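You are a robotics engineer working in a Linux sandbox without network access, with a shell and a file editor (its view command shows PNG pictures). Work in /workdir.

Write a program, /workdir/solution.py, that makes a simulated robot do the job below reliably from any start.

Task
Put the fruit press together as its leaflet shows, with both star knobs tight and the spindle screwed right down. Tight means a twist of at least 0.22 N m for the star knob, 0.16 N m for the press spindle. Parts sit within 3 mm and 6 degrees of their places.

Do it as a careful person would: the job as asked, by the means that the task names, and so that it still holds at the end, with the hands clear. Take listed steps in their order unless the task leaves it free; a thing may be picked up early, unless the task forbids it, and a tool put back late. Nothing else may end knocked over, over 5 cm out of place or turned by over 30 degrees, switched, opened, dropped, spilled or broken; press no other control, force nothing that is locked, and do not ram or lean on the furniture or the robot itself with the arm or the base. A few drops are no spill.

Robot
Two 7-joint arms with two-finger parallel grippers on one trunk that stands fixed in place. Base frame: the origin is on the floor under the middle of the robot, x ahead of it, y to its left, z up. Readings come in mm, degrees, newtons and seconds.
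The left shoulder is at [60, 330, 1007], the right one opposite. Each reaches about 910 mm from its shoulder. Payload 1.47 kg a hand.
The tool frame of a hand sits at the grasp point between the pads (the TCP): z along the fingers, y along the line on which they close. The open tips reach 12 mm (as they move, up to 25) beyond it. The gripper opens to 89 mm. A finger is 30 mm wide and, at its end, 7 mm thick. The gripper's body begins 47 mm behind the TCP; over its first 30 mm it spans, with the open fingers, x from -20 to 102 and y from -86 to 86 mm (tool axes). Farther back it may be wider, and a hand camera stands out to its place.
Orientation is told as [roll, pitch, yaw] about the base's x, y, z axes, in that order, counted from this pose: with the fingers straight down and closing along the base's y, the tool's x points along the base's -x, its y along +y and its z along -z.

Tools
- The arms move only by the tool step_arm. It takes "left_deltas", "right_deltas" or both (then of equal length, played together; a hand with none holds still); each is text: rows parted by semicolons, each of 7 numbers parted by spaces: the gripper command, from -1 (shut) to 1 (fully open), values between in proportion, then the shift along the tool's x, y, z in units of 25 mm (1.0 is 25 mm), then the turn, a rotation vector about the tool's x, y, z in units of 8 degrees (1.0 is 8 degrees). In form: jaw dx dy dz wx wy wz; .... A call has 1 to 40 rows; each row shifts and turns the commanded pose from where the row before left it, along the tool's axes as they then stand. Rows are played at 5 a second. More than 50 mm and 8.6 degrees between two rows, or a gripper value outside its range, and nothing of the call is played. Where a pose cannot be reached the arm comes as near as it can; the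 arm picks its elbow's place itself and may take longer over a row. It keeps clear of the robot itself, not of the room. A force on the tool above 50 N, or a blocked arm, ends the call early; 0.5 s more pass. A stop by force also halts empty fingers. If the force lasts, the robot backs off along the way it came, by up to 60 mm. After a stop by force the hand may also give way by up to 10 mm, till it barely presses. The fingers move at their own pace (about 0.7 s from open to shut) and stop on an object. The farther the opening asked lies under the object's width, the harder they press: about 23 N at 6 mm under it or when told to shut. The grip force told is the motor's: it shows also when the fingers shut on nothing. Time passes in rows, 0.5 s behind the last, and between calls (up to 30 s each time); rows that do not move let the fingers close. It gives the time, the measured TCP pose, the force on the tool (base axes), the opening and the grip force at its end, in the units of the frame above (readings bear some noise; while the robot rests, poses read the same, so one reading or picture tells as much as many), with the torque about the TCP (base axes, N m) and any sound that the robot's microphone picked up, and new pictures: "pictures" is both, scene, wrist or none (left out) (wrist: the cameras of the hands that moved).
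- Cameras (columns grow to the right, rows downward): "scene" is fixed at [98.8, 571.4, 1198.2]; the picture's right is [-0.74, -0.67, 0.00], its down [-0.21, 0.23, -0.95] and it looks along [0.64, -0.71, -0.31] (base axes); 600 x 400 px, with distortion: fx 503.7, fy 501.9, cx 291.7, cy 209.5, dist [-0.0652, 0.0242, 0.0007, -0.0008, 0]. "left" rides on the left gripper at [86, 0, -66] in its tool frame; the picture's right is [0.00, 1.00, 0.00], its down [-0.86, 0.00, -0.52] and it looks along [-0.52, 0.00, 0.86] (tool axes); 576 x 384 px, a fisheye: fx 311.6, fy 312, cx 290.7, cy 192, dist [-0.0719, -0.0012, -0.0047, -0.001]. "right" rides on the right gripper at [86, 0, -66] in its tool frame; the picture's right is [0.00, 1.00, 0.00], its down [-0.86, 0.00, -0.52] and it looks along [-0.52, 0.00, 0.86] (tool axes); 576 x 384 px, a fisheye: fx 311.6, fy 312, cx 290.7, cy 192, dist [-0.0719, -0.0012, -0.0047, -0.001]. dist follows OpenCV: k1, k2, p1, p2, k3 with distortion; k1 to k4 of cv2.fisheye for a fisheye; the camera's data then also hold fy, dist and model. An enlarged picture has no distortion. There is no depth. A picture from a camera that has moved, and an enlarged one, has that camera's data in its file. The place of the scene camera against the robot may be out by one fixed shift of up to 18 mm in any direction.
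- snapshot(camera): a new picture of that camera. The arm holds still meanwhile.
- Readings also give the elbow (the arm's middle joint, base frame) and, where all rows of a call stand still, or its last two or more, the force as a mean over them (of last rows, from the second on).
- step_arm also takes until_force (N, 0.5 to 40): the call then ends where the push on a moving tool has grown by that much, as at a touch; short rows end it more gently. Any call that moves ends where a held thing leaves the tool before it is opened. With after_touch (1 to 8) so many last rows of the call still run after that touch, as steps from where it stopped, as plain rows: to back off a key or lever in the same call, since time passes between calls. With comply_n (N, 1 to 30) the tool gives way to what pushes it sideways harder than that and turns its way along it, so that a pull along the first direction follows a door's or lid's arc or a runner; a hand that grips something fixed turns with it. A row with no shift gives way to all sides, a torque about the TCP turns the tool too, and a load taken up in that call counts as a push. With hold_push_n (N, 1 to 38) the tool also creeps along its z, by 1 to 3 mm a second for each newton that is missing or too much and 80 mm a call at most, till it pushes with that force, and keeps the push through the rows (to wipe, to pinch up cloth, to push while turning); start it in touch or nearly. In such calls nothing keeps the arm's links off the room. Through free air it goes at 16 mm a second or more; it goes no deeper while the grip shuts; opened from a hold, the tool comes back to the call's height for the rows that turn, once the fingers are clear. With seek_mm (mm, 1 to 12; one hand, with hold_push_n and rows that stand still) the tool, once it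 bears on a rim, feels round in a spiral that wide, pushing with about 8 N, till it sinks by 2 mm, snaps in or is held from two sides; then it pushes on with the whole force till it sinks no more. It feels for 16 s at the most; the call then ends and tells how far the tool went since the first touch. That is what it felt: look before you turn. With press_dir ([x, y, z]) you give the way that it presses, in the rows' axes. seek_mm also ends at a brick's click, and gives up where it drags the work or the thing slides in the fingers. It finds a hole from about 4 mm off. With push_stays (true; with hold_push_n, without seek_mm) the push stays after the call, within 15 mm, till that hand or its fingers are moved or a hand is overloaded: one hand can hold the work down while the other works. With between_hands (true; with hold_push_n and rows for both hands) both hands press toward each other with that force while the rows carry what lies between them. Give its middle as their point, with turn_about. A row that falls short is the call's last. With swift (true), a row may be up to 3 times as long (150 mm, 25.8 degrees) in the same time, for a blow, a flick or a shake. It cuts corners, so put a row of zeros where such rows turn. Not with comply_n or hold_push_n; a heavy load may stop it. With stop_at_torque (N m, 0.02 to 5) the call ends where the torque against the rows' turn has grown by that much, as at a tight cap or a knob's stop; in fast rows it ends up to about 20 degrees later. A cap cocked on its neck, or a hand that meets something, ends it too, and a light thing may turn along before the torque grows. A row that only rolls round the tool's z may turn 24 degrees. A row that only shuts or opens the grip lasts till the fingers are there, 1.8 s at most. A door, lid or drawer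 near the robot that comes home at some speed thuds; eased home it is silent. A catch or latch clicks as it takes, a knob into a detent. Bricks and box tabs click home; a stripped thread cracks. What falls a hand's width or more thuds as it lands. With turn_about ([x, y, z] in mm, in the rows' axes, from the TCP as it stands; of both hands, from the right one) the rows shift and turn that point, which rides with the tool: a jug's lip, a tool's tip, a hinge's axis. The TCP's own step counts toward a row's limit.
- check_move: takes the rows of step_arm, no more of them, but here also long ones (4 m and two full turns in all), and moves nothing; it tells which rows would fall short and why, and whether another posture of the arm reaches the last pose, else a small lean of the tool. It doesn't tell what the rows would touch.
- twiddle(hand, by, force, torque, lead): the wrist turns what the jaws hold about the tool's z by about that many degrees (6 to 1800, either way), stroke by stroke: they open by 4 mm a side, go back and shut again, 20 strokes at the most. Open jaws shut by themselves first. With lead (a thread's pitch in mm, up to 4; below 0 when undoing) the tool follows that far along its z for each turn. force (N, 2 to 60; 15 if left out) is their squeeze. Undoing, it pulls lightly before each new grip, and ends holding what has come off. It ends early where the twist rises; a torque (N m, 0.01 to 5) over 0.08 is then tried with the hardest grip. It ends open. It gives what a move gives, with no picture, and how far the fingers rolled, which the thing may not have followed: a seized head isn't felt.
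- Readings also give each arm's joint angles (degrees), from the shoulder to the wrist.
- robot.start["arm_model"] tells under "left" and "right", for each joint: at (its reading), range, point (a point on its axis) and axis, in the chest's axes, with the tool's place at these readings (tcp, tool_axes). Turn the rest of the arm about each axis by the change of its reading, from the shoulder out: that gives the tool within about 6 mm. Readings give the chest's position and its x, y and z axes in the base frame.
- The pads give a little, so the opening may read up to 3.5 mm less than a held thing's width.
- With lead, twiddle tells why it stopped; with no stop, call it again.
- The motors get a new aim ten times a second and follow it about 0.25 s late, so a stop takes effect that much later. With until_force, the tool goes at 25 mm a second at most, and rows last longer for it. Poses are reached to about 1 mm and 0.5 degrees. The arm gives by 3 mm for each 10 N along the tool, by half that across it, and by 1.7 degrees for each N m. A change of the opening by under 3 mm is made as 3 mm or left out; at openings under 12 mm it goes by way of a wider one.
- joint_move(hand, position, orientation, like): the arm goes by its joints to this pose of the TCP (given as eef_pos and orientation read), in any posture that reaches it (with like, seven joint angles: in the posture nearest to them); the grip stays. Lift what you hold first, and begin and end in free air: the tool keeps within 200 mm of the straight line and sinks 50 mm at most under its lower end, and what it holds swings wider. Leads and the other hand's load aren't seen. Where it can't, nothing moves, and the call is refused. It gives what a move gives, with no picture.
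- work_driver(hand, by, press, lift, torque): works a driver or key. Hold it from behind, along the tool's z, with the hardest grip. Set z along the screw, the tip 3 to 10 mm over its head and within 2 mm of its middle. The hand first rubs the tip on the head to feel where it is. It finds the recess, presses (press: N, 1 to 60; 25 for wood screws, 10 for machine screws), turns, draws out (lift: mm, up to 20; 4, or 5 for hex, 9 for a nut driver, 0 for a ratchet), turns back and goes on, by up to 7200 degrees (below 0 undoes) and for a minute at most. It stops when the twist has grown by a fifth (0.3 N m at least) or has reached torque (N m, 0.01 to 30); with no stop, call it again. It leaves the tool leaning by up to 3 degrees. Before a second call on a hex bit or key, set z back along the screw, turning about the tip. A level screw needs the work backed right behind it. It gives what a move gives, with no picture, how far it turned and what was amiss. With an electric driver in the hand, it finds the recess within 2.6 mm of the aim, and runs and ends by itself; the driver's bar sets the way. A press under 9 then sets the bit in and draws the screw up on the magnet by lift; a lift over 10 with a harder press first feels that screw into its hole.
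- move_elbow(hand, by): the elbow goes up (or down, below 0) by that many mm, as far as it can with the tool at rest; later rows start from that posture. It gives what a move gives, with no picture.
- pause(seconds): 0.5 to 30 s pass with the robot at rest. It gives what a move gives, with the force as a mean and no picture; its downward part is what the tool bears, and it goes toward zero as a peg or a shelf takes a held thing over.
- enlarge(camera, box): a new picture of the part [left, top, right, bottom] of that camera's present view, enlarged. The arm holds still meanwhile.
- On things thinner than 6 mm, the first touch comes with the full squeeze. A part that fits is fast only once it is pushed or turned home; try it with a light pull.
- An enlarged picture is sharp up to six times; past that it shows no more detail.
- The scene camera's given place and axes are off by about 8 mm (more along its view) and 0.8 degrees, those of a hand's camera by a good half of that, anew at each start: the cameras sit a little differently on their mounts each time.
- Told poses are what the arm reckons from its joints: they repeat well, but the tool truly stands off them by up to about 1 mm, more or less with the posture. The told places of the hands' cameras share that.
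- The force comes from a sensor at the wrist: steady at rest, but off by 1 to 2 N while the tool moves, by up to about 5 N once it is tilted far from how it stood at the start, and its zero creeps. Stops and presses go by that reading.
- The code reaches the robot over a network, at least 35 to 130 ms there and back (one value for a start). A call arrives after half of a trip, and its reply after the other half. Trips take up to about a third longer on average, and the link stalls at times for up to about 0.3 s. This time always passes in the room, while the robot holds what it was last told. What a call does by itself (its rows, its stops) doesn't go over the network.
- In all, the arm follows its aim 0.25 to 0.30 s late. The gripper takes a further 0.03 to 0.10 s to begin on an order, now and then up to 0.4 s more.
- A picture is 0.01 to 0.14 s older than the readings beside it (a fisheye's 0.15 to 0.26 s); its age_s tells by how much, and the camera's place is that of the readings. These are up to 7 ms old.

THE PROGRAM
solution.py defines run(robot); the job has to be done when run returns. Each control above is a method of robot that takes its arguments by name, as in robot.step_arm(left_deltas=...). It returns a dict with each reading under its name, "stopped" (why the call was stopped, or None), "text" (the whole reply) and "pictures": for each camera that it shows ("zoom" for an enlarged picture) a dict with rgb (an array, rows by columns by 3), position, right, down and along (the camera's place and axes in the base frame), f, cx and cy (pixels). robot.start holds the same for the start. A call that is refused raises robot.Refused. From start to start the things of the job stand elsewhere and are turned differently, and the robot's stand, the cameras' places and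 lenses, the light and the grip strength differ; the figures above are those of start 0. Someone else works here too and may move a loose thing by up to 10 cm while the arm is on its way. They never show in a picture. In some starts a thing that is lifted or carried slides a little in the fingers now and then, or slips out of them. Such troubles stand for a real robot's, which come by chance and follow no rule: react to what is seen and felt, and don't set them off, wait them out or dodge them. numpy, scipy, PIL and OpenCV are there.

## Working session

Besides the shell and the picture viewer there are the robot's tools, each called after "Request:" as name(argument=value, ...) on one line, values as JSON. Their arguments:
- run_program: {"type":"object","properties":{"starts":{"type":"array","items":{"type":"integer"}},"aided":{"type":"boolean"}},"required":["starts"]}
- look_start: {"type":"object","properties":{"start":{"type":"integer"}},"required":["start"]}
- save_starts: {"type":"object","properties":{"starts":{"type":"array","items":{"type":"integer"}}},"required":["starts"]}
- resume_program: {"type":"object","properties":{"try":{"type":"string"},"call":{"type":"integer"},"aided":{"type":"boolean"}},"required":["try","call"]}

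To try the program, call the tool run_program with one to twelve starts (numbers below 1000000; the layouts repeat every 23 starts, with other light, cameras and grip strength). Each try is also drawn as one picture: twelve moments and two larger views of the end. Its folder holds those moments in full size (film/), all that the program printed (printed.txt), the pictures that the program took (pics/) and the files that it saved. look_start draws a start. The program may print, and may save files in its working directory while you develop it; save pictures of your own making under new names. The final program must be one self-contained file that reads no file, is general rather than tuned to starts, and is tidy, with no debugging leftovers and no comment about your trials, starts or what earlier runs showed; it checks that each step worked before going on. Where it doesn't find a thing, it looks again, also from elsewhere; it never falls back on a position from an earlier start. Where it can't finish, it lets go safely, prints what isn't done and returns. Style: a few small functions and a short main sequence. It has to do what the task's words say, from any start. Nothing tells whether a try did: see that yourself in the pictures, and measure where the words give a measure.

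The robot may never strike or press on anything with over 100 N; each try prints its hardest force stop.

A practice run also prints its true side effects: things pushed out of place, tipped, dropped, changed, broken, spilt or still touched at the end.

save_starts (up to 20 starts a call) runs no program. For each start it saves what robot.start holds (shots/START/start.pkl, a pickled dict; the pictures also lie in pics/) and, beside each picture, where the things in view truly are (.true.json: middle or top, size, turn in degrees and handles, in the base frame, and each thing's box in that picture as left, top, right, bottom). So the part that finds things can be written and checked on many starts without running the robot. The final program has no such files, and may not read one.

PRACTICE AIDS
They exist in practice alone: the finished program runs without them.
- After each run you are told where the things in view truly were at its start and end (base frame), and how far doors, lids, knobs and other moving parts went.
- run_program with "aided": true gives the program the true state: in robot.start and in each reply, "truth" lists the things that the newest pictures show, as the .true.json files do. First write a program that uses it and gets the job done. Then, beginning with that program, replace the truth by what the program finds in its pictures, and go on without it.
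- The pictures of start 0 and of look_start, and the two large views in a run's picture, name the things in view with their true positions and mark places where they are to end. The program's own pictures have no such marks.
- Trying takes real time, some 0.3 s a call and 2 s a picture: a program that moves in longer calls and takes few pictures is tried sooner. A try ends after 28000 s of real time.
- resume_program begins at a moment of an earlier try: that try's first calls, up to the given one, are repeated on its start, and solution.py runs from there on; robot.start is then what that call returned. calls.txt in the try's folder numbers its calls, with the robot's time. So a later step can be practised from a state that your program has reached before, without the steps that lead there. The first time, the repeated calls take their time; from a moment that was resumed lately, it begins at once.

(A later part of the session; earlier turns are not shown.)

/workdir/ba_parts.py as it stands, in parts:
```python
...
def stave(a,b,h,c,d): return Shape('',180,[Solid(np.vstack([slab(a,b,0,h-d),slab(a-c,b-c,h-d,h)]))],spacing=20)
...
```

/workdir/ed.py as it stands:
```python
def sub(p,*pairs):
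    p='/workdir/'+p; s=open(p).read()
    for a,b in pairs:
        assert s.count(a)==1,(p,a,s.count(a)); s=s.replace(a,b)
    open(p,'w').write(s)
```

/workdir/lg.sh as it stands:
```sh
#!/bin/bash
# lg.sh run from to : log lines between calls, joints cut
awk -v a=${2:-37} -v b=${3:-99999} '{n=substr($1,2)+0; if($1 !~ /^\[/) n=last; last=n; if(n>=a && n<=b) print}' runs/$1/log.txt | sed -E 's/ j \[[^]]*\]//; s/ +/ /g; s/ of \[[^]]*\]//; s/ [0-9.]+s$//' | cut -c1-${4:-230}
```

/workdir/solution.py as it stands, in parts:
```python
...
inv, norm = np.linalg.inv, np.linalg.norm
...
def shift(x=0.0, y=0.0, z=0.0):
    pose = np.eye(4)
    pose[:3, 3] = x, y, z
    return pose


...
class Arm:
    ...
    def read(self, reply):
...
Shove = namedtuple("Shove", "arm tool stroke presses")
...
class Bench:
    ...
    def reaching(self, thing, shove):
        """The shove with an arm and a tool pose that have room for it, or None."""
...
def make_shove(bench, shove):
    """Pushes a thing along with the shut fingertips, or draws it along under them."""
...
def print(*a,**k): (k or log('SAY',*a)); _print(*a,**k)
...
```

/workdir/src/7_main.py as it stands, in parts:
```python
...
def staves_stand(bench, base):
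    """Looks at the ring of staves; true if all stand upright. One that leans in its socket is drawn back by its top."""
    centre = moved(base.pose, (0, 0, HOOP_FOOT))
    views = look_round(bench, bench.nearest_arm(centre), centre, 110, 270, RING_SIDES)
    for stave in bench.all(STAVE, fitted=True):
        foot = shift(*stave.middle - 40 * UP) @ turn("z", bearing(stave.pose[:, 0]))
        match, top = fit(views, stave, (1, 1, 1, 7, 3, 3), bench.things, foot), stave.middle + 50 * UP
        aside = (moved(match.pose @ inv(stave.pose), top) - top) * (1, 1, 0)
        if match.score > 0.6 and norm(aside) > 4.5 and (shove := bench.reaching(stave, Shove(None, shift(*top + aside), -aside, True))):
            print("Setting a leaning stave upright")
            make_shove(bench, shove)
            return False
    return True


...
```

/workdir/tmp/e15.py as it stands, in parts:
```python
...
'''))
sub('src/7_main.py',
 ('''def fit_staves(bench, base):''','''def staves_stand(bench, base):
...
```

Request:
resume_program(try="028_start48", call=224, aided=true)

```text
start 48: the program ran to its end; ended at 567 s after 56 calls; force stops 0; side effects: none; picture: runs/030_start48/film.png
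truly, at the start (base frame, mm): basket stave middle [634.0, 300.0, 796.0], turned -90.0 degrees; basket stave middle [634.0, 262.0, 796.0], turned -90.0 degrees; basket stave middle [634.0, 224.0, 796.0], turned -90.0 degrees; basket stave middle [634.0, 186.0, 796.0], turned -90.0 degrees; basket stave middle [634.0, 148.0, 796.0], turned -90.0 degrees; basket stave middle [634.0, 110.0, 796.0], turned -90.0 degrees; basket stave middle [706.0, 300.0, 796.0], turned -90.0 degrees; basket stave middle [706.0, 262.0, 796.0], turned -90.0 degrees; basket stave middle [706.0, 224.0, 796.0], turned -90.0 degrees; basket stave middle [706.0, 186.0, 796.0], turned -90.0 degrees; basket stave middle [706.0, 148.0, 796.0], turned -90.0 degrees; basket stave middle [706.0, 110.0, 796.0], turned -90.0 degrees; basket hoop middle [786.0, -358.0, 749.0], turned 160.0 degrees; pressing plate middle [884.0, 251.0, 782.0], turned -135.0 degrees; press crossbeam middle [545.0, -54.0, 754.0], turned -98.0 degrees; spacer sleeve middle [523.0, 122.0, 770.0], turned 20.0 degrees
truly, at the end (base frame, mm): basket stave middle [665.0, -101.0, 817.0], turned -90.0 degrees; basket stave middle [674.0, -130.0, 817.0], turned 120.0 degrees; basket stave middle [695.0, -153.0, 817.0], turned 150.0 degrees; basket stave middle [725.0, -161.0, 817.0], turned -180.0 degrees; basket stave middle [777.0, -131.0, 817.0], turned -118.0 degrees; basket stave middle [755.0, -152.0, 817.0], turned -149.0 degrees; basket stave middle [725.0, -41.0, 817.0], turned 0.0 degrees; basket stave middle [695.0, -49.0, 817.0], turned 30.0 degrees; basket stave middle [673.0, -70.0, 817.0], turned -119.0 degrees; basket stave middle [776.0, -71.0, 817.0], turned -60.0 degrees; basket stave middle [755.0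, -48.0, 817.0], turned -30.0 degrees; basket stave middle [785.0, -101.0, 817.0], turned -90.0 degrees; basket hoop middle [725.0, -101.0, 862.0], turned 175.0 degrees; pressing plate middle [725.0, -102.0, 828.0], turned -167.0 degrees; press crossbeam middle [545.0, -54.0, 754.0], turned -98.0 degrees; spacer sleeve middle [523.0, 122.0, 770.0], turned 20.0 degrees
Setting a leaning stave upright
```

```bash
cd /workdir; ./lg.sh 030_start48 224 300 175 | grep -E "RING|SAY|hold_push|force': 3|DONE|Error|File|force': 5" | sed -E 's/\] \[/] [/' | cut -c1-150
```

```text
[236] RING [665.5 -100.6] [-0.2 -0.4 -0.0] 0.98 0.75
[236] RING [725.2 -40.3] [0.2 -0.1 0.3] 1.00 0.76
[236] RING [673.7 -130.5] [0.0 -0.3 0.5] 0.97 0.75
[236] RING [695.2 -48.4] [-0.4 -0.3 0.3] 0.98 0.75
[236] RING [695.7 -152.4] [0.0 -0.2 0.2] 0.96 0.71
[236] RING [673.4 -70.5] [-0.0 0.6 -0.0] 0.97 0.71
[236] RING [725.8 -160.3] [-0.1 -0.4 0.2] 0.98 0.76
[236] RING [777.3 -70.0] [6.4 3.8 0.4] 0.95 0.77
[236] SAY Setting a leaning stave upright
[238] r t478 8 {'until_force': 3} [789.5 -64.9 894.8] [-0.1 20.0 -160.3] F [0.4 0.4 0.7] T [-0.09 0.08 -0.02] w 0.0 stopped in row 8 (right hand): the
[239] r t479 2 {'hold_push_n': 4} [783.5 -68.4 895.0] [-0.1 20.2 -160.3] F [0.8 0.3 3.5] T [-0.09 0.14 -0.01] w 0.0
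[246] RING [665.5 -100.6] [-0.1 -0.3 0.2] 0.98 0.66
[246] RING [725.2 -40.3] [0.2 -0.1 0.3] 0.99 0.76
[246] RING [673.7 -130.5] [0.1 -0.3 0.5] 0.97 0.76
[246] RING [695.2 -48.4] [-0.3 -0.3 0.4] 0.99 0.74
[246] RING [695.7 -152.4] [0.0 -0.2 0.2] 0.96 0.71
[246] RING [673.4 -70.5] [0.2 0.6 0.1] 0.99 0.71
[246] RING [725.8 -160.3] [-0.1 -0.4 0.2] 0.98 0.76
[246] RING [777.3 -70.0] [-0.4 -0.2 0.5] 1.00 0.76
[246] RING [777.6 -130.0] [0.2 -0.4 0.3] 0.99 0.76
[246] RING [755.2 -48.2] [-0.3 0.0 0.3] 1.00 0.85
[246] RING [755.7 -152.1] [-0.0 -0.0 0.3] 0.96 0.75
[246] RING [785.5 -100.0] [0.5 -0.1 0.2] 0.98 0.76
[258] r t516 5 {'until_force': 5} [765.9 -147.8 896.0] [0.6 34.7 -134.3] F [0.6 0.3 -1.5] T [-0.09 0.05 0.01] w 15.2
[261] DONE hoop
[275] l t557 32 {'until_force': 5} [717.8 -96.8 870.3] [0.2 30.3 150.1] F [0.3 -0.1 1.9] T [0.07 0.05 0.00] w 31.7
[278] DONE pressing plate
```

```bash
cd /workdir; cat > tmp/e16.py <<'E'
from ed import sub
sub('src/7_main.py',
 ('''    """Looks at the ring of staves; true if all stand upright. One that leans in its socket is drawn back by its top."""
''','''    """Looks at the ring of staves; true if all are there and upright. One that leans is drawn back by its top."""
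'''),
 ('''        if match.score > 0.6 and norm(aside) > 4.5 and (shove := bench.reaching(stave, Shove(None, shift(*top + aside), -aside, True))):
            print("Setting a leaning stave upright")
            make_shove(bench, shove)
            return False
    return True
''','''        if match.score < 0.55 and match.share > 0.4:
            stave.fitted, stave.in_doubt = False, True
            return False
        if norm(aside) > 4.5 and (shove := bench.reaching(stave, Shove(None, shift(*top + aside), -aside, True))):
            print("Trying again, as a stave leans in its socket")
            with suppress(Trouble):
                make_shove(bench, shove)
            return False
    return True
'''))
E
PYTHONPATH=. python tmp/e16.py; echo '{}' > tmp/cfg.json; python build.py spy full drop; export OMP_NUM_THREADS=1 OPENBLAS_NUM_THREADS=1; (timeout 500 python smoke.py 5 0.03 2>&1 | tail -4 | cut -c1-160) & timeout 500 python smoke.py 3 0.0 2>&1 | tail -3 | cut -c1-160; wait; python build.py; python - <<'E'
import ast,re,collections
src=open('/workdir/solution.py').read(); t=ast.parse(src)
words=collections.Counter(re.findall(r'[A-Za-z_]\w*',src))
names=[n.name for n in ast.walk(t) if isinstance(n,(ast.FunctionDef,ast.ClassDef))]+[n.id for n in ast.walk(t) if isinstance(n,ast.Name) and isinstance(n.ctx,ast.Store)]+[n.attr for n in ast.walk(t) if isinstance(n,ast.Attribute) and isinstance(n.ctx,ast.Store)]
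print([n for n in set(names) if words[n]<2]); L=src.splitlines(); print(len(L),max(map(len,L)),sum(len(l)>130 for l in L))
print(re.findall(r'open\(|pickle|truth|start \d|import \w+',src))
E
cat smoke.py | head -50
```

```text
smoke end: calls 440 robot time 935
Trying again, as the stave slipped out of the fingers
smoke end: calls 466 robot time 996
['run']
1700 145 15
['import itertools', 'import namedtuple', 'import suppress', 'import lru_cache', 'import cv2', 'import numpy', 'import block_diag', 'import least_squares', 'import ConvexHull', 'import cdist', 'import Rotation']
"""control-flow test of solution.py on a kinematic fake robot: python smoke.py START [slip chance]"""
import sys,os,pickle,runpy,numpy as np,json,glob,re
s=int(sys.argv[1]); slip=float(sys.argv[2]) if len(sys.argv)>2 else 0
os.makedirs('/workdir/tmp/smoke',exist_ok=True); os.chdir('/workdir/tmp/smoke')
ns={'__name__':'sol'}; exec(compile(open('/workdir/solution.py').read(),'solution.py','exec'),ns); N=type('N',(),ns)
W=pickle.load(open('/workdir/tmp/worlds.pkl','rb'))[s]; rng=np.random.default_rng(0)
SH=dict(base=N.BASE,rack=N.RACK,leaflet=N.LEAFLET,hoop=N.HOOP,plate=N.PLATE,beam=N.BEAM,sleeve=N.SLEEVE,knob=N.KNOB,spindle=N.SPINDLE,stand=N.STAND,stave=N.STAVE)
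world=[N.Thing(SH[k.rstrip('0123456789')],p) for k,p in W.items()]
start=pickle.load(open(f'/workdir/shots/{s}/start.pkl','rb')); start['truth']=json.load(open(f'/workdir/shots/{s}/pics/000_scene.true.json'))['things']
B=[]; init=N.Bench.__init__
def binit(b,r): init(b,r); B.append(b)
N.Bench.__init__=binit
class Robot:
    class Refused(Exception): pass
    def __init__(r):
        r.start=start; r.s={k:v for k,v in start.items() if k not in('pictures',)}; r.n=0; r.T={}; r.tw=0; r.turn=0
        for side in('left','right'): r.setp(side,r.s[side+'_eef_pos'],r.s[side+'_orientation'])
    def setp(r,side,p,o):
        T=N.shift(*p); T[:3,:3]=N.Rotation.from_euler('xyz',o,degrees=True).as_matrix(); r.T[side]=T@N.DOWNWARD
    def reply(r,stopped=None,dt=.5):
        r.n+=1; r.s['time']+=dt; r.s['left_joint angles']=r.s['right_joint angles']=[0,0,0,110,0,60,0]
        for side,T in r.T.items():
            r.s[side+'_eef_pos']=T[:3,3].tolist(); r.s[side+'_orientation']=N.Rotation.from_matrix((T@np.linalg.inv(N.DOWNWARD))[:3,:3]).as_euler('xyz',degrees=True).tolist()
        return dict(r.s,stopped=stopped,text='')
    def joint_move(r,hand,position,orientation,like=None): r.setp(hand,position,orientation); return r.reply()
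    def pause(r,seconds):
        r.tw+=.07
        for side in r.T: r.s[side+'_wrist_torque']=[0,0,r.tw]
        return r.reply()
    def enlarge(r,camera,box):
        assert all(isinstance(v,int) for v in box)
        return dict(pictures=dict(zoom=dict(rgb=rng.integers(100,140,(96,96,3),dtype=np.uint8),f=100.,cx=48.,cy=48.)),truth=[dict(name=t.shape.name,centre=t.middle.tolist(),tilt=float(N.angle_between(t.pose[:3,2],N.UP)),yaw=0,foot_top_z=[740,750]) for t in world])
    def step_arm(r,**k):
        side=[x for x in k if x.endswith('deltas')][0][:-7]; rows=np.array([[float(v) for v in row.split()] for row in k[side+'_deltas'].split(';')]); arm=[a for a in B[-1].arms if a.side==side][0]
        assert len(rows)<=40 and np.abs(rows[:,0]).max()<=1; m=3 if k.get('swift') else 1
        for row in rows:
            assert np.linalg.norm(row[1:4])*25<=50*m and np.linalg.norm(row[4:])*8<=8.6*m,row
            r.T[side]=r.T[side]@N.nudge(row[1:]*(25,25,25,8,8,8))
        want=(rows[-1,0]+1)*44.45; w=r.s[side+'_width']; stopped=None
        if want>.1: r.s[side+'_width']=want
        elif len(rows)==1 and not rows[0,1:].any() and w>0 and not arm.load: r.s[side+'_width']=GRIP[0].width
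        elif len(rows)>1 and not arm.load and 'stop_at_torque' not in k: r.s[side+'_width']=0
        if arm.load and len(rows)>6 and len(k)==1 and rng.random()<slip: r.s[side+'_width']=0; stopped='the held thing left the tool'
        r.s[side+'_wrist_force']=[0,0,-5 if len(rows)==1 and len(k)==1 and 1<np.linalg.norm(rows[0,1:4])*25<2.1 else 0]
        r.tw=r.tw+.15 if len(rows)==4 and len(k)==1 else 0; r.s[side+'_wrist_torque']=[0,0,r.tw]
        if 'stop_at_torque' in k or ('until_force' in k and len(rows)>30 and w==0):
            r.turn+=1; stopped='torque' if r.turn%16==0 else None
        return r.reply(stopped,.5+.2*len(rows))
GRIP=[None]; take=ns['take']
def tk(bench,leg): GRIP[0]=leg.grip; return take(bench,leg)
```

Request:
run_program(starts=[20,21,22,26,30,35,64,65,71,77,82,85], aided=false)

```text
start 20: the program ran to its end; ended at 1304 s after 630 calls; force stops 0; side effects: none; picture: runs/031_start20/film.png
truly, at the start (base frame, mm): basket stave middle [634.0, 300.0, 796.0], turned -90.0 degrees; basket stave middle [634.0, 262.0, 796.0], turned -90.0 degrees; basket stave middle [634.0, 224.0, 796.0], turned -90.0 degrees; basket stave middle [634.0, 186.0, 796.0], turned -90.0 degrees; basket stave middle [634.0, 148.0, 796.0], turned -90.0 degrees; basket stave middle [634.0, 110.0, 796.0], turned -90.0 degrees; basket stave middle [706.0, 300.0, 796.0], turned -90.0 degrees; basket stave middle [706.0, 262.0, 796.0], turned -90.0 degrees; basket stave middle [706.0, 224.0, 796.0], turned -90.0 degrees; basket stave middle [706.0, 186.0, 796.0], turned -90.0 degrees; basket stave middle [706.0, 148.0, 796.0], turned -90.0 degrees; basket stave middle [706.0, 110.0, 796.0], turned -90.0 degrees; basket hoop middle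 [775.0, -365.0, 749.0], turned -90.0 degrees; pressing plate middle [654.0, 421.0, 782.0], turned 92.0 degrees; press crossbeam middle [531.0, -168.0, 754.0], turned -95.0 degrees; spacer sleeve middle [536.0, 104.0, 770.0], turned 29.0 degrees
truly, at the end (base frame, mm): basket stave middle [665.0, -100.0, 817.0], turned -90.0 degrees; basket stave middle [673.0, -130.0, 817.0], turned 120.0 degrees; basket stave middle [695.0, -152.0, 817.0], turned 150.0 degrees; basket stave middle [725.0, -160.0, 817.0], turned 180.0 degrees; basket stave middle [777.0, -131.0, 817.0], turned -120.0 degrees; basket stave middle [755.0, -152.0, 817.0], turned -149.0 degrees; basket stave middle [725.0, -41.0, 817.0], turned 0.0 degrees; basket stave middle [695.0, -49.0, 817.0], turned 30.0 degrees; basket stave middle [673.0, -71.0, 817.0], turned -120.0 degrees; basket stave middle [776.0, -70.0, 817.0], turned -60.0 degrees; basket stave middle [754.0, -48.0, 817.0], turned -30.0 degrees; basket stave middle [785.0, -100.0, 817.0], turned -90.0 degrees; basket hoop middle [725.0, -100.0, 862.0], turned -80.0 degrees; pressing plate middle [723.0, -100.0, 828.0], turned 101.0 degrees; press crossbeam middle [726.0, -101.0, 914.0], turned -90.0 degrees; spacer sleeve middle [726.0, -218.0, 870.0], turned 76.0 degrees

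start 21: the program ran to its end; ended at 1238 s after 578 calls; force stops 0; side effects: none; picture: runs/031_start21/film.png
truly, at the start (base frame, mm): basket stave middle [634.0, 250.0, 796.0], turned -90.0 degrees; basket stave middle [634.0, 212.0, 796.0], turned -90.0 degrees; basket stave middle [634.0, 174.0, 796.0], turned -90.0 degrees; basket stave middle [634.0, 136.0, 796.0], turned -90.0 degrees; basket stave middle [634.0, 98.0, 796.0], turned -90.0 degrees; basket stave middle [634.0, 60.0, 796.0], turned -90.0 degrees; basket stave middle [706.0, 250.0, 796.0], turned -90.0 degrees; basket stave middle [706.0, 212.0, 796.0], turned -90.0 degrees; basket stave middle [706.0, 174.0, 796.0], turned -90.0 degrees; basket stave middle [706.0, 136.0, 796.0], turned -90.0 degrees; basket stave middle [706.0, 98.0, 796.0], turned -90.0 degrees; basket stave middle [706.0, 60.0, 796.0], turned -90.0 degrees; basket hoop middle [818.0, -450.0, 749.0], turned -84.0 degrees; pressing plate middle [843.0, 297.0, 782.0], turned -93.0 degrees; press crossbeam middle [567.0, -199.0, 754.0], turned -83.0 degrees; spacer sleeve middle [533.0, 276.0, 770.0], turned 11.0 degrees
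truly, at the end (base frame, mm): basket stave middle [695.0, -98.0, 817.0], turned -150.0 degrees; basket stave middle [673.0, -181.0, 817.0], turned 120.0 degrees; basket stave middle [694.0, -202.0, 817.0], turned 149.0 degrees; basket stave middle [725.0, -210.0, 817.0], turned 180.0 degrees; basket stave middle [777.0, -180.0, 817.0], turned -120.0 degrees; basket stave middle [755.0, -202.0, 817.0], turned -150.0 degrees; basket stave middle [725.0, -91.0, 817.0], turned 0.0 degrees; basket stave middle [664.0, -150.0, 817.0], turned -90.0 degrees; basket stave middle [673.0, -120.0, 817.0], turned -120.0 degrees; basket stave middle [777.0, -120.0, 817.0], turned -60.0 degrees; basket stave middle [756.0, -99.0, 817.0], turned -30.0 degrees; basket stave middle [785.0, -150.0, 817.0], turned -90.0 degrees; basket hoop middle [725.0, -151.0, 862.0], turned 14.0 degrees; pressing plate middle [722.0, -150.0, 828.0], turned -149.0 degrees; press crossbeam middle [726.0, -149.0, 914.0], turned -90.0 degrees; spacer sleeve middle [725.0, -32.0, 870.0], turned -12.0 degrees

start 22: the program ran to its end; ended at 1538 s after 717 calls; force stops 0; side effects: none; picture: runs/031_start22/film.png
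truly, at the start (base frame, mm): basket stave middle [634.0, 350.0, 796.0], turned -90.0 degrees; basket stave middle [634.0, 312.0, 796.0], turned -90.0 degrees; basket stave middle [634.0, 274.0, 796.0], turned -90.0 degrees; basket stave middle [634.0, 236.0, 796.0], turned -90.0 degrees; basket stave middle [634.0, 198.0, 796.0], turned -90.0 degrees; basket stave middle [634.0, 160.0, 796.0], turned -90.0 degrees; basket stave middle [706.0, 350.0, 796.0], turned -90.0 degrees; basket stave middle [706.0, 312.0, 796.0], turned -90.0 degrees; basket stave middle [706.0, 274.0, 796.0], turned -90.0 degrees; basket stave middle [706.0, 236.0, 796.0], turned -90.0 degrees; basket stave middle [706.0, 198.0, 796.0], turned -90.0 degrees; basket stave middle [706.0, 160.0, 796.0], turned -90.0 degrees; basket hoop middle [812.0, -351.0, 749.0], turned 78.0 degrees; pressing plate middle [854.0, 219.0, 782.0], turned 72.0 degrees; press crossbeam middle [547.0, -46.0, 754.0], turned -92.0 degrees; spacer sleeve middle [760.0, 396.0, 770.0], turned -176.0 degrees
truly, at the end (base frame, mm): basket stave middle [665.0, -50.0, 817.0], turned 90.0 degrees; basket stave middle [695.0, 1.0, 817.0], turned -150.0 degrees; basket stave middle [696.0, -102.0, 817.0], turned 150.0 degrees; basket stave middle [725.0, -109.0, 817.0], turned 180.0 degrees; basket stave middle [777.0, -80.0, 817.0], turned -120.0 degrees; basket stave middle [785.0, -50.0, 817.0], turned -90.0 degrees; basket stave middle [673.0, -20.0, 817.0], turned -120.0 degrees; basket stave middle [725.0, 10.0, 817.0], turned -179.0 degrees; basket stave middle [673.0, -80.0, 817.0], turned 121.0 degrees; basket stave middle [777.0, -20.0, 817.0], turned 120.0 degrees; basket stave middle [755.0, 2.0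, 817.0], turned -30.0 degrees; basket stave middle [755.0, -102.0, 817.0], turned -150.0 degrees; basket hoop middle [726.0, -50.0, 862.0], turned 29.0 degrees; pressing plate middle [726.0, -50.0, 828.0], turned 68.0 degrees; press crossbeam middle [726.0, -50.0, 914.0], turned -90.0 degrees; spacer sleeve middle [725.0, 67.0, 870.0], turned 171.0 degrees
Trying again, as the stave slipped out of the fingers
Trying again, as the stave slipped out of the fingers
Trying again, as the hoop slipped out of the fingers

start 26: the program ran to its end; ended at 1389 s after 635 calls; force stops 0; side effects: none; picture: runs/031_start26/film.png
truly, at the start (base frame, mm): basket stave middle [634.0, 250.0, 796.0], turned -90.0 degrees; basket stave middle [634.0, 212.0, 796.0], turned -90.0 degrees; basket stave middle [634.0, 174.0, 796.0], turned -90.0 degrees; basket stave middle [634.0, 136.0, 796.0], turned -90.0 degrees; basket stave middle [634.0, 98.0, 796.0], turned -90.0 degrees; basket stave middle [634.0, 60.0, 796.0], turned -90.0 degrees; basket stave middle [706.0, 250.0, 796.0], turned -90.0 degrees; basket stave middle [706.0, 212.0, 796.0], turned -90.0 degrees; basket stave middle [706.0, 174.0, 796.0], turned -90.0 degrees; basket stave middle [706.0, 136.0, 796.0], turned -90.0 degrees; basket stave middle [706.0, 98.0, 796.0], turned -90.0 degrees; basket stave middle [706.0, 60.0, 796.0], turned -90.0 degrees; basket hoop middle [807.0, -453.0, 749.0], turned -77.0 degrees; pressing plate middle [823.0, 153.0, 782.0], turned 9.0 degrees; press crossbeam middle [549.0, -123.0, 754.0], turned -69.0 degrees; spacer sleeve middle [528.0, 58.0, 770.0], turned 164.0 degrees
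truly, at the end (base frame, mm): basket stave middle [695.0, -99.0, 817.0], turned 31.0 degrees; basket stave middle [674.0, -179.0, 817.0], turned 120.0 degrees; basket stave middle [695.0, -202.0, 817.0], turned 150.0 degrees; basket stave middle [724.0, -211.0, 817.0], turned 180.0 degrees; basket stave middle [776.0, -180.0, 817.0], turned -120.0 degrees; basket stave middle [755.0, -203.0, 817.0], turned -150.0 degrees; basket stave middle [725.0, -90.0, 817.0], turned 0.0 degrees; basket stave middle [665.0, -150.0, 817.0], turned -90.0 degrees; basket stave middle [673.0, -121.0, 817.0], turned -119.0 degrees; basket stave middle [777.0, -121.0, 817.0], turned -60.0 degrees; basket stave middle [755.0, -98.0, 817.0], turned -30.0 degrees; basket stave middle [785.0, -150.0, 817.0], turned -90.0 degrees; basket hoop middle [725.0, -150.0, 862.0], turned 19.0 degrees; pressing plate middle [727.0, -150.0, 828.0], turned 14.0 degrees; press crossbeam middle [725.0, -151.0, 914.0], turned -90.0 degrees; spacer sleeve middle [724.0, -268.0, 870.0], turned 147.0 degrees
Trying again, as the stave slipped out of the fingers

start 30: the program ran to its end; ended at 1265 s after 572 calls; force stops 0; side effects: none; picture: runs/031_start30/film.png
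truly, at the start (base frame, mm): basket stave middle [634.0, 250.0, 796.0], turned -90.0 degrees; basket stave middle [634.0, 212.0, 796.0], turned -90.0 degrees; basket stave middle [634.0, 174.0, 796.0], turned -90.0 degrees; basket stave middle [634.0, 136.0, 796.0], turned -90.0 degrees; basket stave middle [634.0, 98.0, 796.0], turned -90.0 degrees; basket stave middle [634.0, 60.0, 796.0], turned -90.0 degrees; basket stave middle [706.0, 250.0, 796.0], turned -90.0 degrees; basket stave middle [706.0, 212.0, 796.0], turned -90.0 degrees; basket stave middle [706.0, 174.0, 796.0], turned -90.0 degrees; basket stave middle [706.0, 136.0, 796.0], turned -90.0 degrees; basket stave middle [706.0, 98.0, 796.0], turned -90.0 degrees; basket stave middle [706.0, 60.0, 796.0], turned -90.0 degrees; basket hoop middle [798.0, -435.0, 749.0], turned 159.0 degrees; pressing plate middle [907.0, 159.0, 782.0], turned -75.0 degrees; press crossbeam middle [540.0, -145.0, 754.0], turned 99.0 degrees; spacer sleeve middle [552.0, 87.0, 770.0], turned -52.0 degrees
truly, at the end (base frame, mm): basket stave middle [695.0, -99.0, 817.0], turned -150.0 degrees; basket stave middle [673.0, -180.0, 817.0], turned 120.0 degrees; basket stave middle [694.0, -202.0, 817.0], turned 150.0 degrees; basket stave middle [725.0, -211.0, 817.0], turned -180.0 degrees; basket stave middle [777.0, -180.0, 817.0], turned -120.0 degrees; basket stave middle [755.0, -202.0, 817.0], turned -150.0 degrees; basket stave middle [725.0, -91.0, 817.0], turned 0.0 degrees; basket stave middle [665.0, -150.0, 817.0], turned -90.0 degrees; basket stave middle [673.0, -120.0, 817.0], turned -118.0 degrees; basket stave middle [777.0, -121.0, 817.0], turned -58.0 degrees; basket stave middle [755.0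, -99.0, 817.0], turned -30.0 degrees; basket stave middle [784.0, -150.0, 817.0], turned -91.0 degrees; basket hoop middle [725.0, -150.0, 862.0], turned -177.0 degrees; pressing plate middle [726.0, -152.0, 828.0], turned -93.0 degrees; press crossbeam middle [725.0, -150.0, 914.0], turned 90.0 degrees; spacer sleeve middle [724.0, -268.0, 870.0], turned -69.0 degrees
Trying again, as the right arm fell short

start 35: the program ran to its end; ended at 1432 s after 661 calls; force stops 0; side effects: none; picture: runs/031_start35/film.png
truly, at the start (base frame, mm): basket stave middle [634.0, 300.0, 796.0], turned -90.0 degrees; basket stave middle [634.0, 262.0, 796.0], turned -90.0 degrees; basket stave middle [634.0, 224.0, 796.0], turned -90.0 degrees; basket stave middle [634.0, 186.0, 796.0], turned -90.0 degrees; basket stave middle [634.0, 148.0, 796.0], turned -90.0 degrees; basket stave middle [634.0, 110.0, 796.0], turned -90.0 degrees; basket stave middle [706.0, 300.0, 796.0], turned -90.0 degrees; basket stave middle [706.0, 262.0, 796.0], turned -90.0 degrees; basket stave middle [706.0, 224.0, 796.0], turned -90.0 degrees; basket stave middle [706.0, 186.0, 796.0], turned -90.0 degrees; basket stave middle [706.0, 148.0, 796.0], turned -90.0 degrees; basket stave middle [706.0, 110.0, 796.0], turned -90.0 degrees; basket hoop middle [799.0, -380.0, 749.0], turned -42.0 degrees; pressing plate middle [847.0, 254.0, 782.0], turned 100.0 degrees; press crossbeam middle [535.0, -19.0, 754.0], turned -96.0 degrees; spacer sleeve middle [577.0, 315.0, 770.0], turned 165.0 degrees
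truly, at the end (base frame, mm): basket stave middle [665.0, -100.0, 817.0], turned -90.0 degrees; basket stave middle [673.0, -130.0, 817.0], turned 120.0 degrees; basket stave middle [695.0, -152.0, 817.0], turned 149.0 degrees; basket stave middle [725.0, -160.0, 817.0], turned -180.0 degrees; basket stave middle [777.0, -130.0, 817.0], turned -120.0 degrees; basket stave middle [755.0, -152.0, 817.0], turned -151.0 degrees; basket stave middle [724.0, -40.0, 817.0], turned 0.0 degrees; basket stave middle [694.0, -48.0, 817.0], turned 30.0 degrees; basket stave middle [673.0, -70.0, 817.0], turned -120.0 degrees; basket stave middle [777.0, -70.0, 817.0], turned -60.0 degrees; basket stave middle [756.0, -48.0, 817.0], turned -30.0 degrees; basket stave middle [784.0, -100.0, 817.0], turned -90.0 degrees; basket hoop middle [725.0, -100.0, 862.0], turned -23.0 degrees; pressing plate middle [724.0, -98.0, 828.0], turned 54.0 degrees; press crossbeam middle [724.0, -100.0, 914.0], turned -90.0 degrees; spacer sleeve middle [725.0, 17.0, 870.0], turned -129.0 degrees
Trying again, as the pressing plate slipped out of the fingers
Trying again, as the sleeve slipped out of the fingers

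start 64: the program ran to its end; ended at 1295 s after 614 calls; force stops 0; side effects: none; picture: runs/031_start64/film.png
truly, at the start (base frame, mm): basket stave middle [634.0, 300.0, 796.0], turned -90.0 degrees; basket stave middle [634.0, 262.0, 796.0], turned -90.0 degrees; basket stave middle [634.0, 224.0, 796.0], turned -90.0 degrees; basket stave middle [634.0, 186.0, 796.0], turned -90.0 degrees; basket stave middle [634.0, 148.0, 796.0], turned -90.0 degrees; basket stave middle [634.0, 110.0, 796.0], turned -90.0 degrees; basket stave middle [706.0, 300.0, 796.0], turned -90.0 degrees; basket stave middle [706.0, 262.0, 796.0], turned -90.0 degrees; basket stave middle [706.0, 224.0, 796.0], turned -90.0 degrees; basket stave middle [706.0, 186.0, 796.0], turned -90.0 degrees; basket stave middle [706.0, 148.0, 796.0], turned -90.0 degrees; basket stave middle [706.0, 110.0, 796.0], turned -90.0 degrees; basket hoop middle [840.0, -474.0, 749.0], turned 44.0 degrees; pressing plate middle [870.0, 194.0, 782.0], turned 99.0 degrees; press crossbeam middle [552.0, 20.0, 754.0], turned -93.0 degrees; spacer sleeve middle [555.0, 319.0, 770.0], turned -102.0 degrees
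truly, at the end (base frame, mm): basket stave middle [665.0, -100.0, 817.0], turned -90.0 degrees; basket stave middle [674.0, -130.0, 817.0], turned 120.0 degrees; basket stave middle [695.0, -152.0, 817.0], turned 150.0 degrees; basket stave middle [725.0, -161.0, 817.0], turned -179.0 degrees; basket stave middle [777.0, -130.0, 817.0], turned -120.0 degrees; basket stave middle [755.0, -153.0, 817.0], turned -150.0 degrees; basket stave middle [725.0, -41.0, 817.0], turned 0.0 degrees; basket stave middle [695.0, -49.0, 817.0], turned 30.0 degrees; basket stave middle [673.0, -71.0, 817.0], turned -120.0 degrees; basket stave middle [777.0, -70.0, 817.0], turned -60.0 degrees; basket stave middle [755.0, -49.0, 817.0], turned -30.0 degrees; basket stave middle [785.0, -101.0, 817.0], turned -90.0 degrees; basket hoop middle [725.0, -100.0, 862.0], turned 151.0 degrees; pressing plate middle [726.0, -102.0, 828.0], turned 48.0 degrees; press crossbeam middle [725.0, -100.0, 914.0], turned -90.0 degrees; spacer sleeve middle [726.0, -218.0, 870.0], turned -105.0 degrees
Trying again, as the pressing plate is not where it was

start 65: the program ran to its end; ended at 1216 s after 589 calls; force stops 0; side effects: none; picture: runs/031_start65/film.png
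truly, at the start (base frame, mm): basket stave middle [634.0, 300.0, 796.0], turned -90.0 degrees; basket stave middle [634.0, 262.0, 796.0], turned -90.0 degrees; basket stave middle [634.0, 224.0, 796.0], turned -90.0 degrees; basket stave middle [634.0, 186.0, 796.0], turned -90.0 degrees; basket stave middle [634.0, 148.0, 796.0], turned -90.0 degrees; basket stave middle [634.0, 110.0, 796.0], turned -90.0 degrees; basket stave middle [706.0, 300.0, 796.0], turned -90.0 degrees; basket stave middle [706.0, 262.0, 796.0], turned -90.0 degrees; basket stave middle [706.0, 224.0, 796.0], turned -90.0 degrees; basket stave middle [706.0, 186.0, 796.0], turned -90.0 degrees; basket stave middle [706.0, 148.0, 796.0], turned -90.0 degrees; basket stave middle [706.0, 110.0, 796.0], turned -90.0 degrees; basket hoop middle [803.0, -396.0, 749.0], turned 92.0 degrees; pressing plate middle [909.0, 199.0, 782.0], turned -129.0 degrees; press crossbeam middle [518.0, -3.0, 754.0], turned 87.0 degrees; spacer sleeve middle [573.0, 200.0, 770.0], turned -39.0 degrees
truly, at the end (base frame, mm): basket stave middle [665.0, -101.0, 817.0], turned -90.0 degrees; basket stave middle [673.0, -130.0, 817.0], turned 120.0 degrees; basket stave middle [696.0, -152.0, 817.0], turned 150.0 degrees; basket stave middle [725.0, -160.0, 817.0], turned -180.0 degrees; basket stave middle [776.0, -130.0, 817.0], turned -120.0 degrees; basket stave middle [754.0, -152.0, 817.0], turned -150.0 degrees; basket stave middle [725.0, -40.0, 817.0], turned 0.0 degrees; basket stave middle [695.0, -48.0, 817.0], turned 30.0 degrees; basket stave middle [673.0, -70.0, 817.0], turned -120.0 degrees; basket stave middle [777.0, -70.0, 817.0], turned -60.0 degrees; basket stave middle [755.0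, -48.0, 817.0], turned -30.0 degrees; basket stave middle [785.0, -100.0, 817.0], turned -90.0 degrees; basket hoop middle [725.0, -99.0, 862.0], turned -164.0 degrees; pressing plate middle [726.0, -101.0, 828.0], turned -115.0 degrees; press crossbeam middle [725.0, -100.0, 914.0], turned 90.0 degrees; spacer sleeve middle [724.0, 18.0, 870.0], turned -10.0 degrees
Trying again, as a stave leans in its socket

start 71: the program ran to its end; ended at 1479 s after 676 calls; force stops 0; side effects: none; picture: runs/031_start71/film.png
truly, at the start (base frame, mm): basket stave middle [634.0, 300.0, 796.0], turned -90.0 degrees; basket stave middle [634.0, 262.0, 796.0], turned -90.0 degrees; basket stave middle [634.0, 224.0, 796.0], turned -90.0 degrees; basket stave middle [634.0, 186.0, 796.0], turned -90.0 degrees; basket stave middle [634.0, 148.0, 796.0], turned -90.0 degrees; basket stave middle [634.0, 110.0, 796.0], turned -90.0 degrees; basket stave middle [706.0, 300.0, 796.0], turned -90.0 degrees; basket stave middle [706.0, 262.0, 796.0], turned -90.0 degrees; basket stave middle [706.0, 224.0, 796.0], turned -90.0 degrees; basket stave middle [706.0, 186.0, 796.0], turned -90.0 degrees; basket stave middle [706.0, 148.0, 796.0], turned -90.0 degrees; basket stave middle [706.0, 110.0, 796.0], turned -90.0 degrees; basket hoop middle [786.0, -358.0, 749.0], turned 160.0 degrees; pressing plate middle [884.0, 251.0, 782.0], turned -135.0 degrees; press crossbeam middle [545.0, -54.0, 754.0], turned -98.0 degrees; spacer sleeve middle [523.0, 122.0, 770.0], turned 20.0 degrees
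truly, at the end (base frame, mm): basket stave middle [665.0, -100.0, 817.0], turned -90.0 degrees; basket stave middle [674.0, -130.0, 817.0], turned 120.0 degrees; basket stave middle [694.0, -152.0, 817.0], turned 150.0 degrees; basket stave middle [724.0, -160.0, 817.0], turned -180.0 degrees; basket stave middle [777.0, -131.0, 817.0], turned -120.0 degrees; basket stave middle [755.0, -153.0, 817.0], turned -150.0 degrees; basket stave middle [725.0, -41.0, 817.0], turned 0.0 degrees; basket stave middle [695.0, -48.0, 817.0], turned 30.0 degrees; basket stave middle [673.0, -70.0, 817.0], turned -120.0 degrees; basket stave middle [777.0, -71.0, 817.0], turned -60.0 degrees; basket stave middle [755.0, -49.0, 817.0], turned -30.0 degrees; basket stave middle [785.0, -100.0, 817.0], turned -90.0 degrees; basket hoop middle [725.0, -100.0, 862.0], turned 176.0 degrees; pressing plate middle [725.0, -101.0, 828.0], turned -159.0 degrees; press crossbeam middle [725.0, -100.0, 914.0], turned -90.0 degrees; spacer sleeve middle [724.0, -219.0, 870.0], turned -49.0 degrees
Trying again, as the star knob slipped out of the fingers
Trying again, as the star knob slipped out of the fingers
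Trying again, as the star knob had to be shoved into the open

start 77: the program ran to its end; ended at 1444 s after 622 calls; force stops 0; side effects: none; picture: runs/031_start77/film.png
truly, at the start (base frame, mm): basket stave middle [634.0, 350.0, 796.0], turned -90.0 degrees; basket stave middle [634.0, 312.0, 796.0], turned -90.0 degrees; basket stave middle [634.0, 274.0, 796.0], turned -90.0 degrees; basket stave middle [634.0, 236.0, 796.0], turned -90.0 degrees; basket stave middle [634.0, 198.0, 796.0], turned -90.0 degrees; basket stave middle [634.0, 160.0, 796.0], turned -90.0 degrees; basket stave middle [706.0, 350.0, 796.0], turned -90.0 degrees; basket stave middle [706.0, 312.0, 796.0], turned -90.0 degrees; basket stave middle [706.0, 274.0, 796.0], turned -90.0 degrees; basket stave middle [706.0, 236.0, 796.0], turned -90.0 degrees; basket stave middle [706.0, 198.0, 796.0], turned -90.0 degrees; basket stave middle [706.0, 160.0, 796.0], turned -90.0 degrees; basket hoop middle [782.0, -359.0, 749.0], turned 4.0 degrees; pressing plate middle [837.0, 311.0, 782.0], turned -149.0 degrees; press crossbeam middle [565.0, -26.0, 754.0], turned -93.0 degrees; spacer sleeve middle [506.0, -88.0, 770.0], turned 67.0 degrees
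truly, at the end (base frame, mm): basket stave middle [662.0, -50.0, 817.0], turned 91.0 degrees; basket stave middle [693.0, 5.0, 817.0], turned -150.0 degrees; basket stave middle [696.0, -101.0, 817.0], turned 150.0 degrees; basket stave middle [726.0, -107.0, 817.0], turned -180.0 degrees; basket stave middle [774.0, -78.0, 817.0], turned -120.0 degrees; basket stave middle [782.0, -51.0, 817.0], turned -90.0 degrees; basket stave middle [670.0, -18.0, 817.0], turned -120.0 degrees; basket stave middle [725.0, 12.0, 817.0], turned 180.0 degrees; basket stave middle [673.0, -80.0, 817.0], turned -58.0 degrees; basket stave middle [775.0, -22.0, 817.0], turned 120.0 degrees; basket stave middle [754.0, 2.0, 817.0], turned -32.0 degrees; basket stave middle [753.0, -100.0, 817.0], turned -150.0 degrees; basket hoop middle [719.0, -45.0, 862.0], turned 16.0 degrees; pressing plate middle [727.0, -52.0, 830.0], turned 140.0 degrees; press crossbeam middle [565.0, -26.0, 754.0], turned -93.0 degrees; spacer sleeve middle [506.0, -88.0, 770.0], turned 67.0 degrees
Trying again, as the stave slipped out of the fingers
Trying again, as the stave slipped out of the fingers
Trying again, as the pressing plate is not where it was
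Not done: pressing plate, sleeves, crossbeam, star knobs, spindle; a pressing plate could not be found.

start 82: the program ran to its end; ended at 1258 s after 587 calls; force stops 0; side effects: none; picture: runs/031_start82/film.png
truly, at the start (base frame, mm): basket stave middle [634.0, 350.0, 796.0], turned -90.0 degrees; basket stave middle [634.0, 312.0, 796.0], turned -90.0 degrees; basket stave middle [634.0, 274.0, 796.0], turned -90.0 degrees; basket stave middle [634.0, 236.0, 796.0], turned -90.0 degrees; basket stave middle [634.0, 198.0, 796.0], turned -90.0 degrees; basket stave middle [634.0, 160.0, 796.0], turned -90.0 degrees; basket stave middle [706.0, 350.0, 796.0], turned -90.0 degrees; basket stave middle [706.0, 312.0, 796.0], turned -90.0 degrees; basket stave middle [706.0, 274.0, 796.0], turned -90.0 degrees; basket stave middle [706.0, 236.0, 796.0], turned -90.0 degrees; basket stave middle [706.0, 198.0, 796.0], turned -90.0 degrees; basket stave middle [706.0, 160.0, 796.0], turned -90.0 degrees; basket hoop middle [801.0, -376.0, 749.0], turned -8.0 degrees; pressing plate middle [897.0, 260.0, 782.0], turned -172.0 degrees; press crossbeam middle [559.0, 25.0, 754.0], turned -82.0 degrees; spacer sleeve middle [769.0, 377.0, 770.0], turned 151.0 degrees
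truly, at the end (base frame, mm): basket stave middle [665.0, -51.0, 817.0], turned 90.0 degrees; basket stave middle [695.0, 1.0, 817.0], turned -150.0 degrees; basket stave middle [695.0, -102.0, 817.0], turned 150.0 degrees; basket stave middle [725.0, -110.0, 817.0], turned 180.0 degrees; basket stave middle [755.0, -102.0, 817.0], turned -150.0 degrees; basket stave middle [785.0, -50.0, 817.0], turned -91.0 degrees; basket stave middle [673.0, -21.0, 817.0], turned -120.0 degrees; basket stave middle [725.0, 9.0, 817.0], turned 179.0 degrees; basket stave middle [673.0, -81.0, 817.0], turned 119.0 degrees; basket stave middle [777.0, -20.0, 817.0], turned 120.0 degrees; basket stave middle [777.0, -80.0, 817.0], turned -120.0 degrees; basket stave middle [755.0, 1.0, 817.0], turned -30.0 degrees; basket hoop middle [725.0, -49.0, 862.0], turned 89.0 degrees; pressing plate middle [727.0, -51.0, 828.0], turned -176.0 degrees; press crossbeam middle [725.0, -50.0, 914.0], turned -90.0 degrees; spacer sleeve middle [724.0, -168.0, 870.0], turned 76.0 degrees
Trying again, as no room for the fingers at the stave

start 85: the program ran to its end; ended at 1193 s after 563 calls; force stops 0; side effects: none; picture: runs/031_start85/film.png
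truly, at the start (base frame, mm): basket stave middle [634.0, 400.0, 796.0], turned -90.0 degrees; basket stave middle [634.0, 362.0, 796.0], turned -90.0 degrees; basket stave middle [634.0, 324.0, 796.0], turned -90.0 degrees; basket stave middle [634.0, 286.0, 796.0], turned -90.0 degrees; basket stave middle [634.0, 248.0, 796.0], turned -90.0 degrees; basket stave middle [634.0, 210.0, 796.0], turned -90.0 degrees; basket stave middle [706.0, 400.0, 796.0], turned -90.0 degrees; basket stave middle [706.0, 362.0, 796.0], turned -90.0 degrees; basket stave middle [706.0, 324.0, 796.0], turned -90.0 degrees; basket stave middle [706.0, 286.0, 796.0], turned -90.0 degrees; basket stave middle [706.0, 248.0, 796.0], turned -90.0 degrees; basket stave middle [706.0, 210.0, 796.0], turned -90.0 degrees; basket hoop middle [796.0, -400.0, 749.0], turned -93.0 degrees; pressing plate middle [869.0, 249.0, 782.0], turned 120.0 degrees; press crossbeam middle [555.0, -55.0, 754.0], turned -74.0 degrees; spacer sleeve middle [531.0, 343.0, 770.0], turned -131.0 degrees
truly, at the end (base frame, mm): basket stave middle [665.0, 0.0, 817.0], turned 91.0 degrees; basket stave middle [695.0, 52.0, 817.0], turned -150.0 degrees; basket stave middle [673.0, -30.0, 817.0], turned 120.0 degrees; basket stave middle [695.0, -52.0, 817.0], turned 149.0 degrees; basket stave middle [777.0, -30.0, 817.0], turned -120.0 degrees; basket stave middle [785.0, 1.0, 817.0], turned -90.0 degrees; basket stave middle [673.0, 30.0, 817.0], turned -119.0 degrees; basket stave middle [725.0, 60.0, 817.0], turned 180.0 degrees; basket stave middle [777.0, 30.0, 817.0], turned 120.0 degrees; basket stave middle [725.0, -60.0, 817.0], turned 180.0 degrees; basket stave middle [754.0, 52.0, 817.0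], turned -30.0 degrees; basket stave middle [754.0, -52.0, 817.0], turned -150.0 degrees; basket hoop middle [725.0, 1.0, 862.0], turned -77.0 degrees; pressing plate middle [726.0, -1.0, 828.0], turned 118.0 degrees; press crossbeam middle [725.0, 0.0, 914.0], turned -90.0 degrees; spacer sleeve middle [725.0, 119.0, 870.0], turned -102.0 degrees
```

```bash
cd /workdir; cp solution.py tmp/solution_031.py; cp -r src tmp/src_031; ls runs/031_start20 runs/031_start20/film | tr '\n' ' '; python - <<'E'
import cv2,glob,numpy as np
ims=[]
for s in [20,21,22,26,30,35,64,65,71,77,82,85]:
    f=sorted(glob.glob(f'/workdir/runs/031_start{s}/film/*.png'))
    f=[x for x in f if 'end' not in x][-1]
    im=cv2.imread(f); h,w=im.shape[:2]
    c=cv2.resize(im[int(.3*h):int(.8*h),int(.45*w):int(.8*w)],(400,380),interpolation=cv2.INTER_CUBIC)
    c=np.clip((c/255.)**.7*255,0,255).astype(np.uint8)
    cv2.putText(c,str(s),(5,22),0,.8,(0,255,255),2); ims.append(c)
cv2.imwrite('/workdir/tmp/ends.png',np.vstack([np.hstack(ims[i:i+4]) for i in (0,4,8)]))
E
```

```text
runs/031_start20: calls.txt film film.png pics printed.txt solution.py  runs/031_start20/film: 00_0s.png 01_42s.png 02_111s.png 03_163s.png 04_230s.png 05_329s.png 06_416s.png 07_587s.png 08_807s.png 09_995s.png 10_1166s.png 11_1304s.png 
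```

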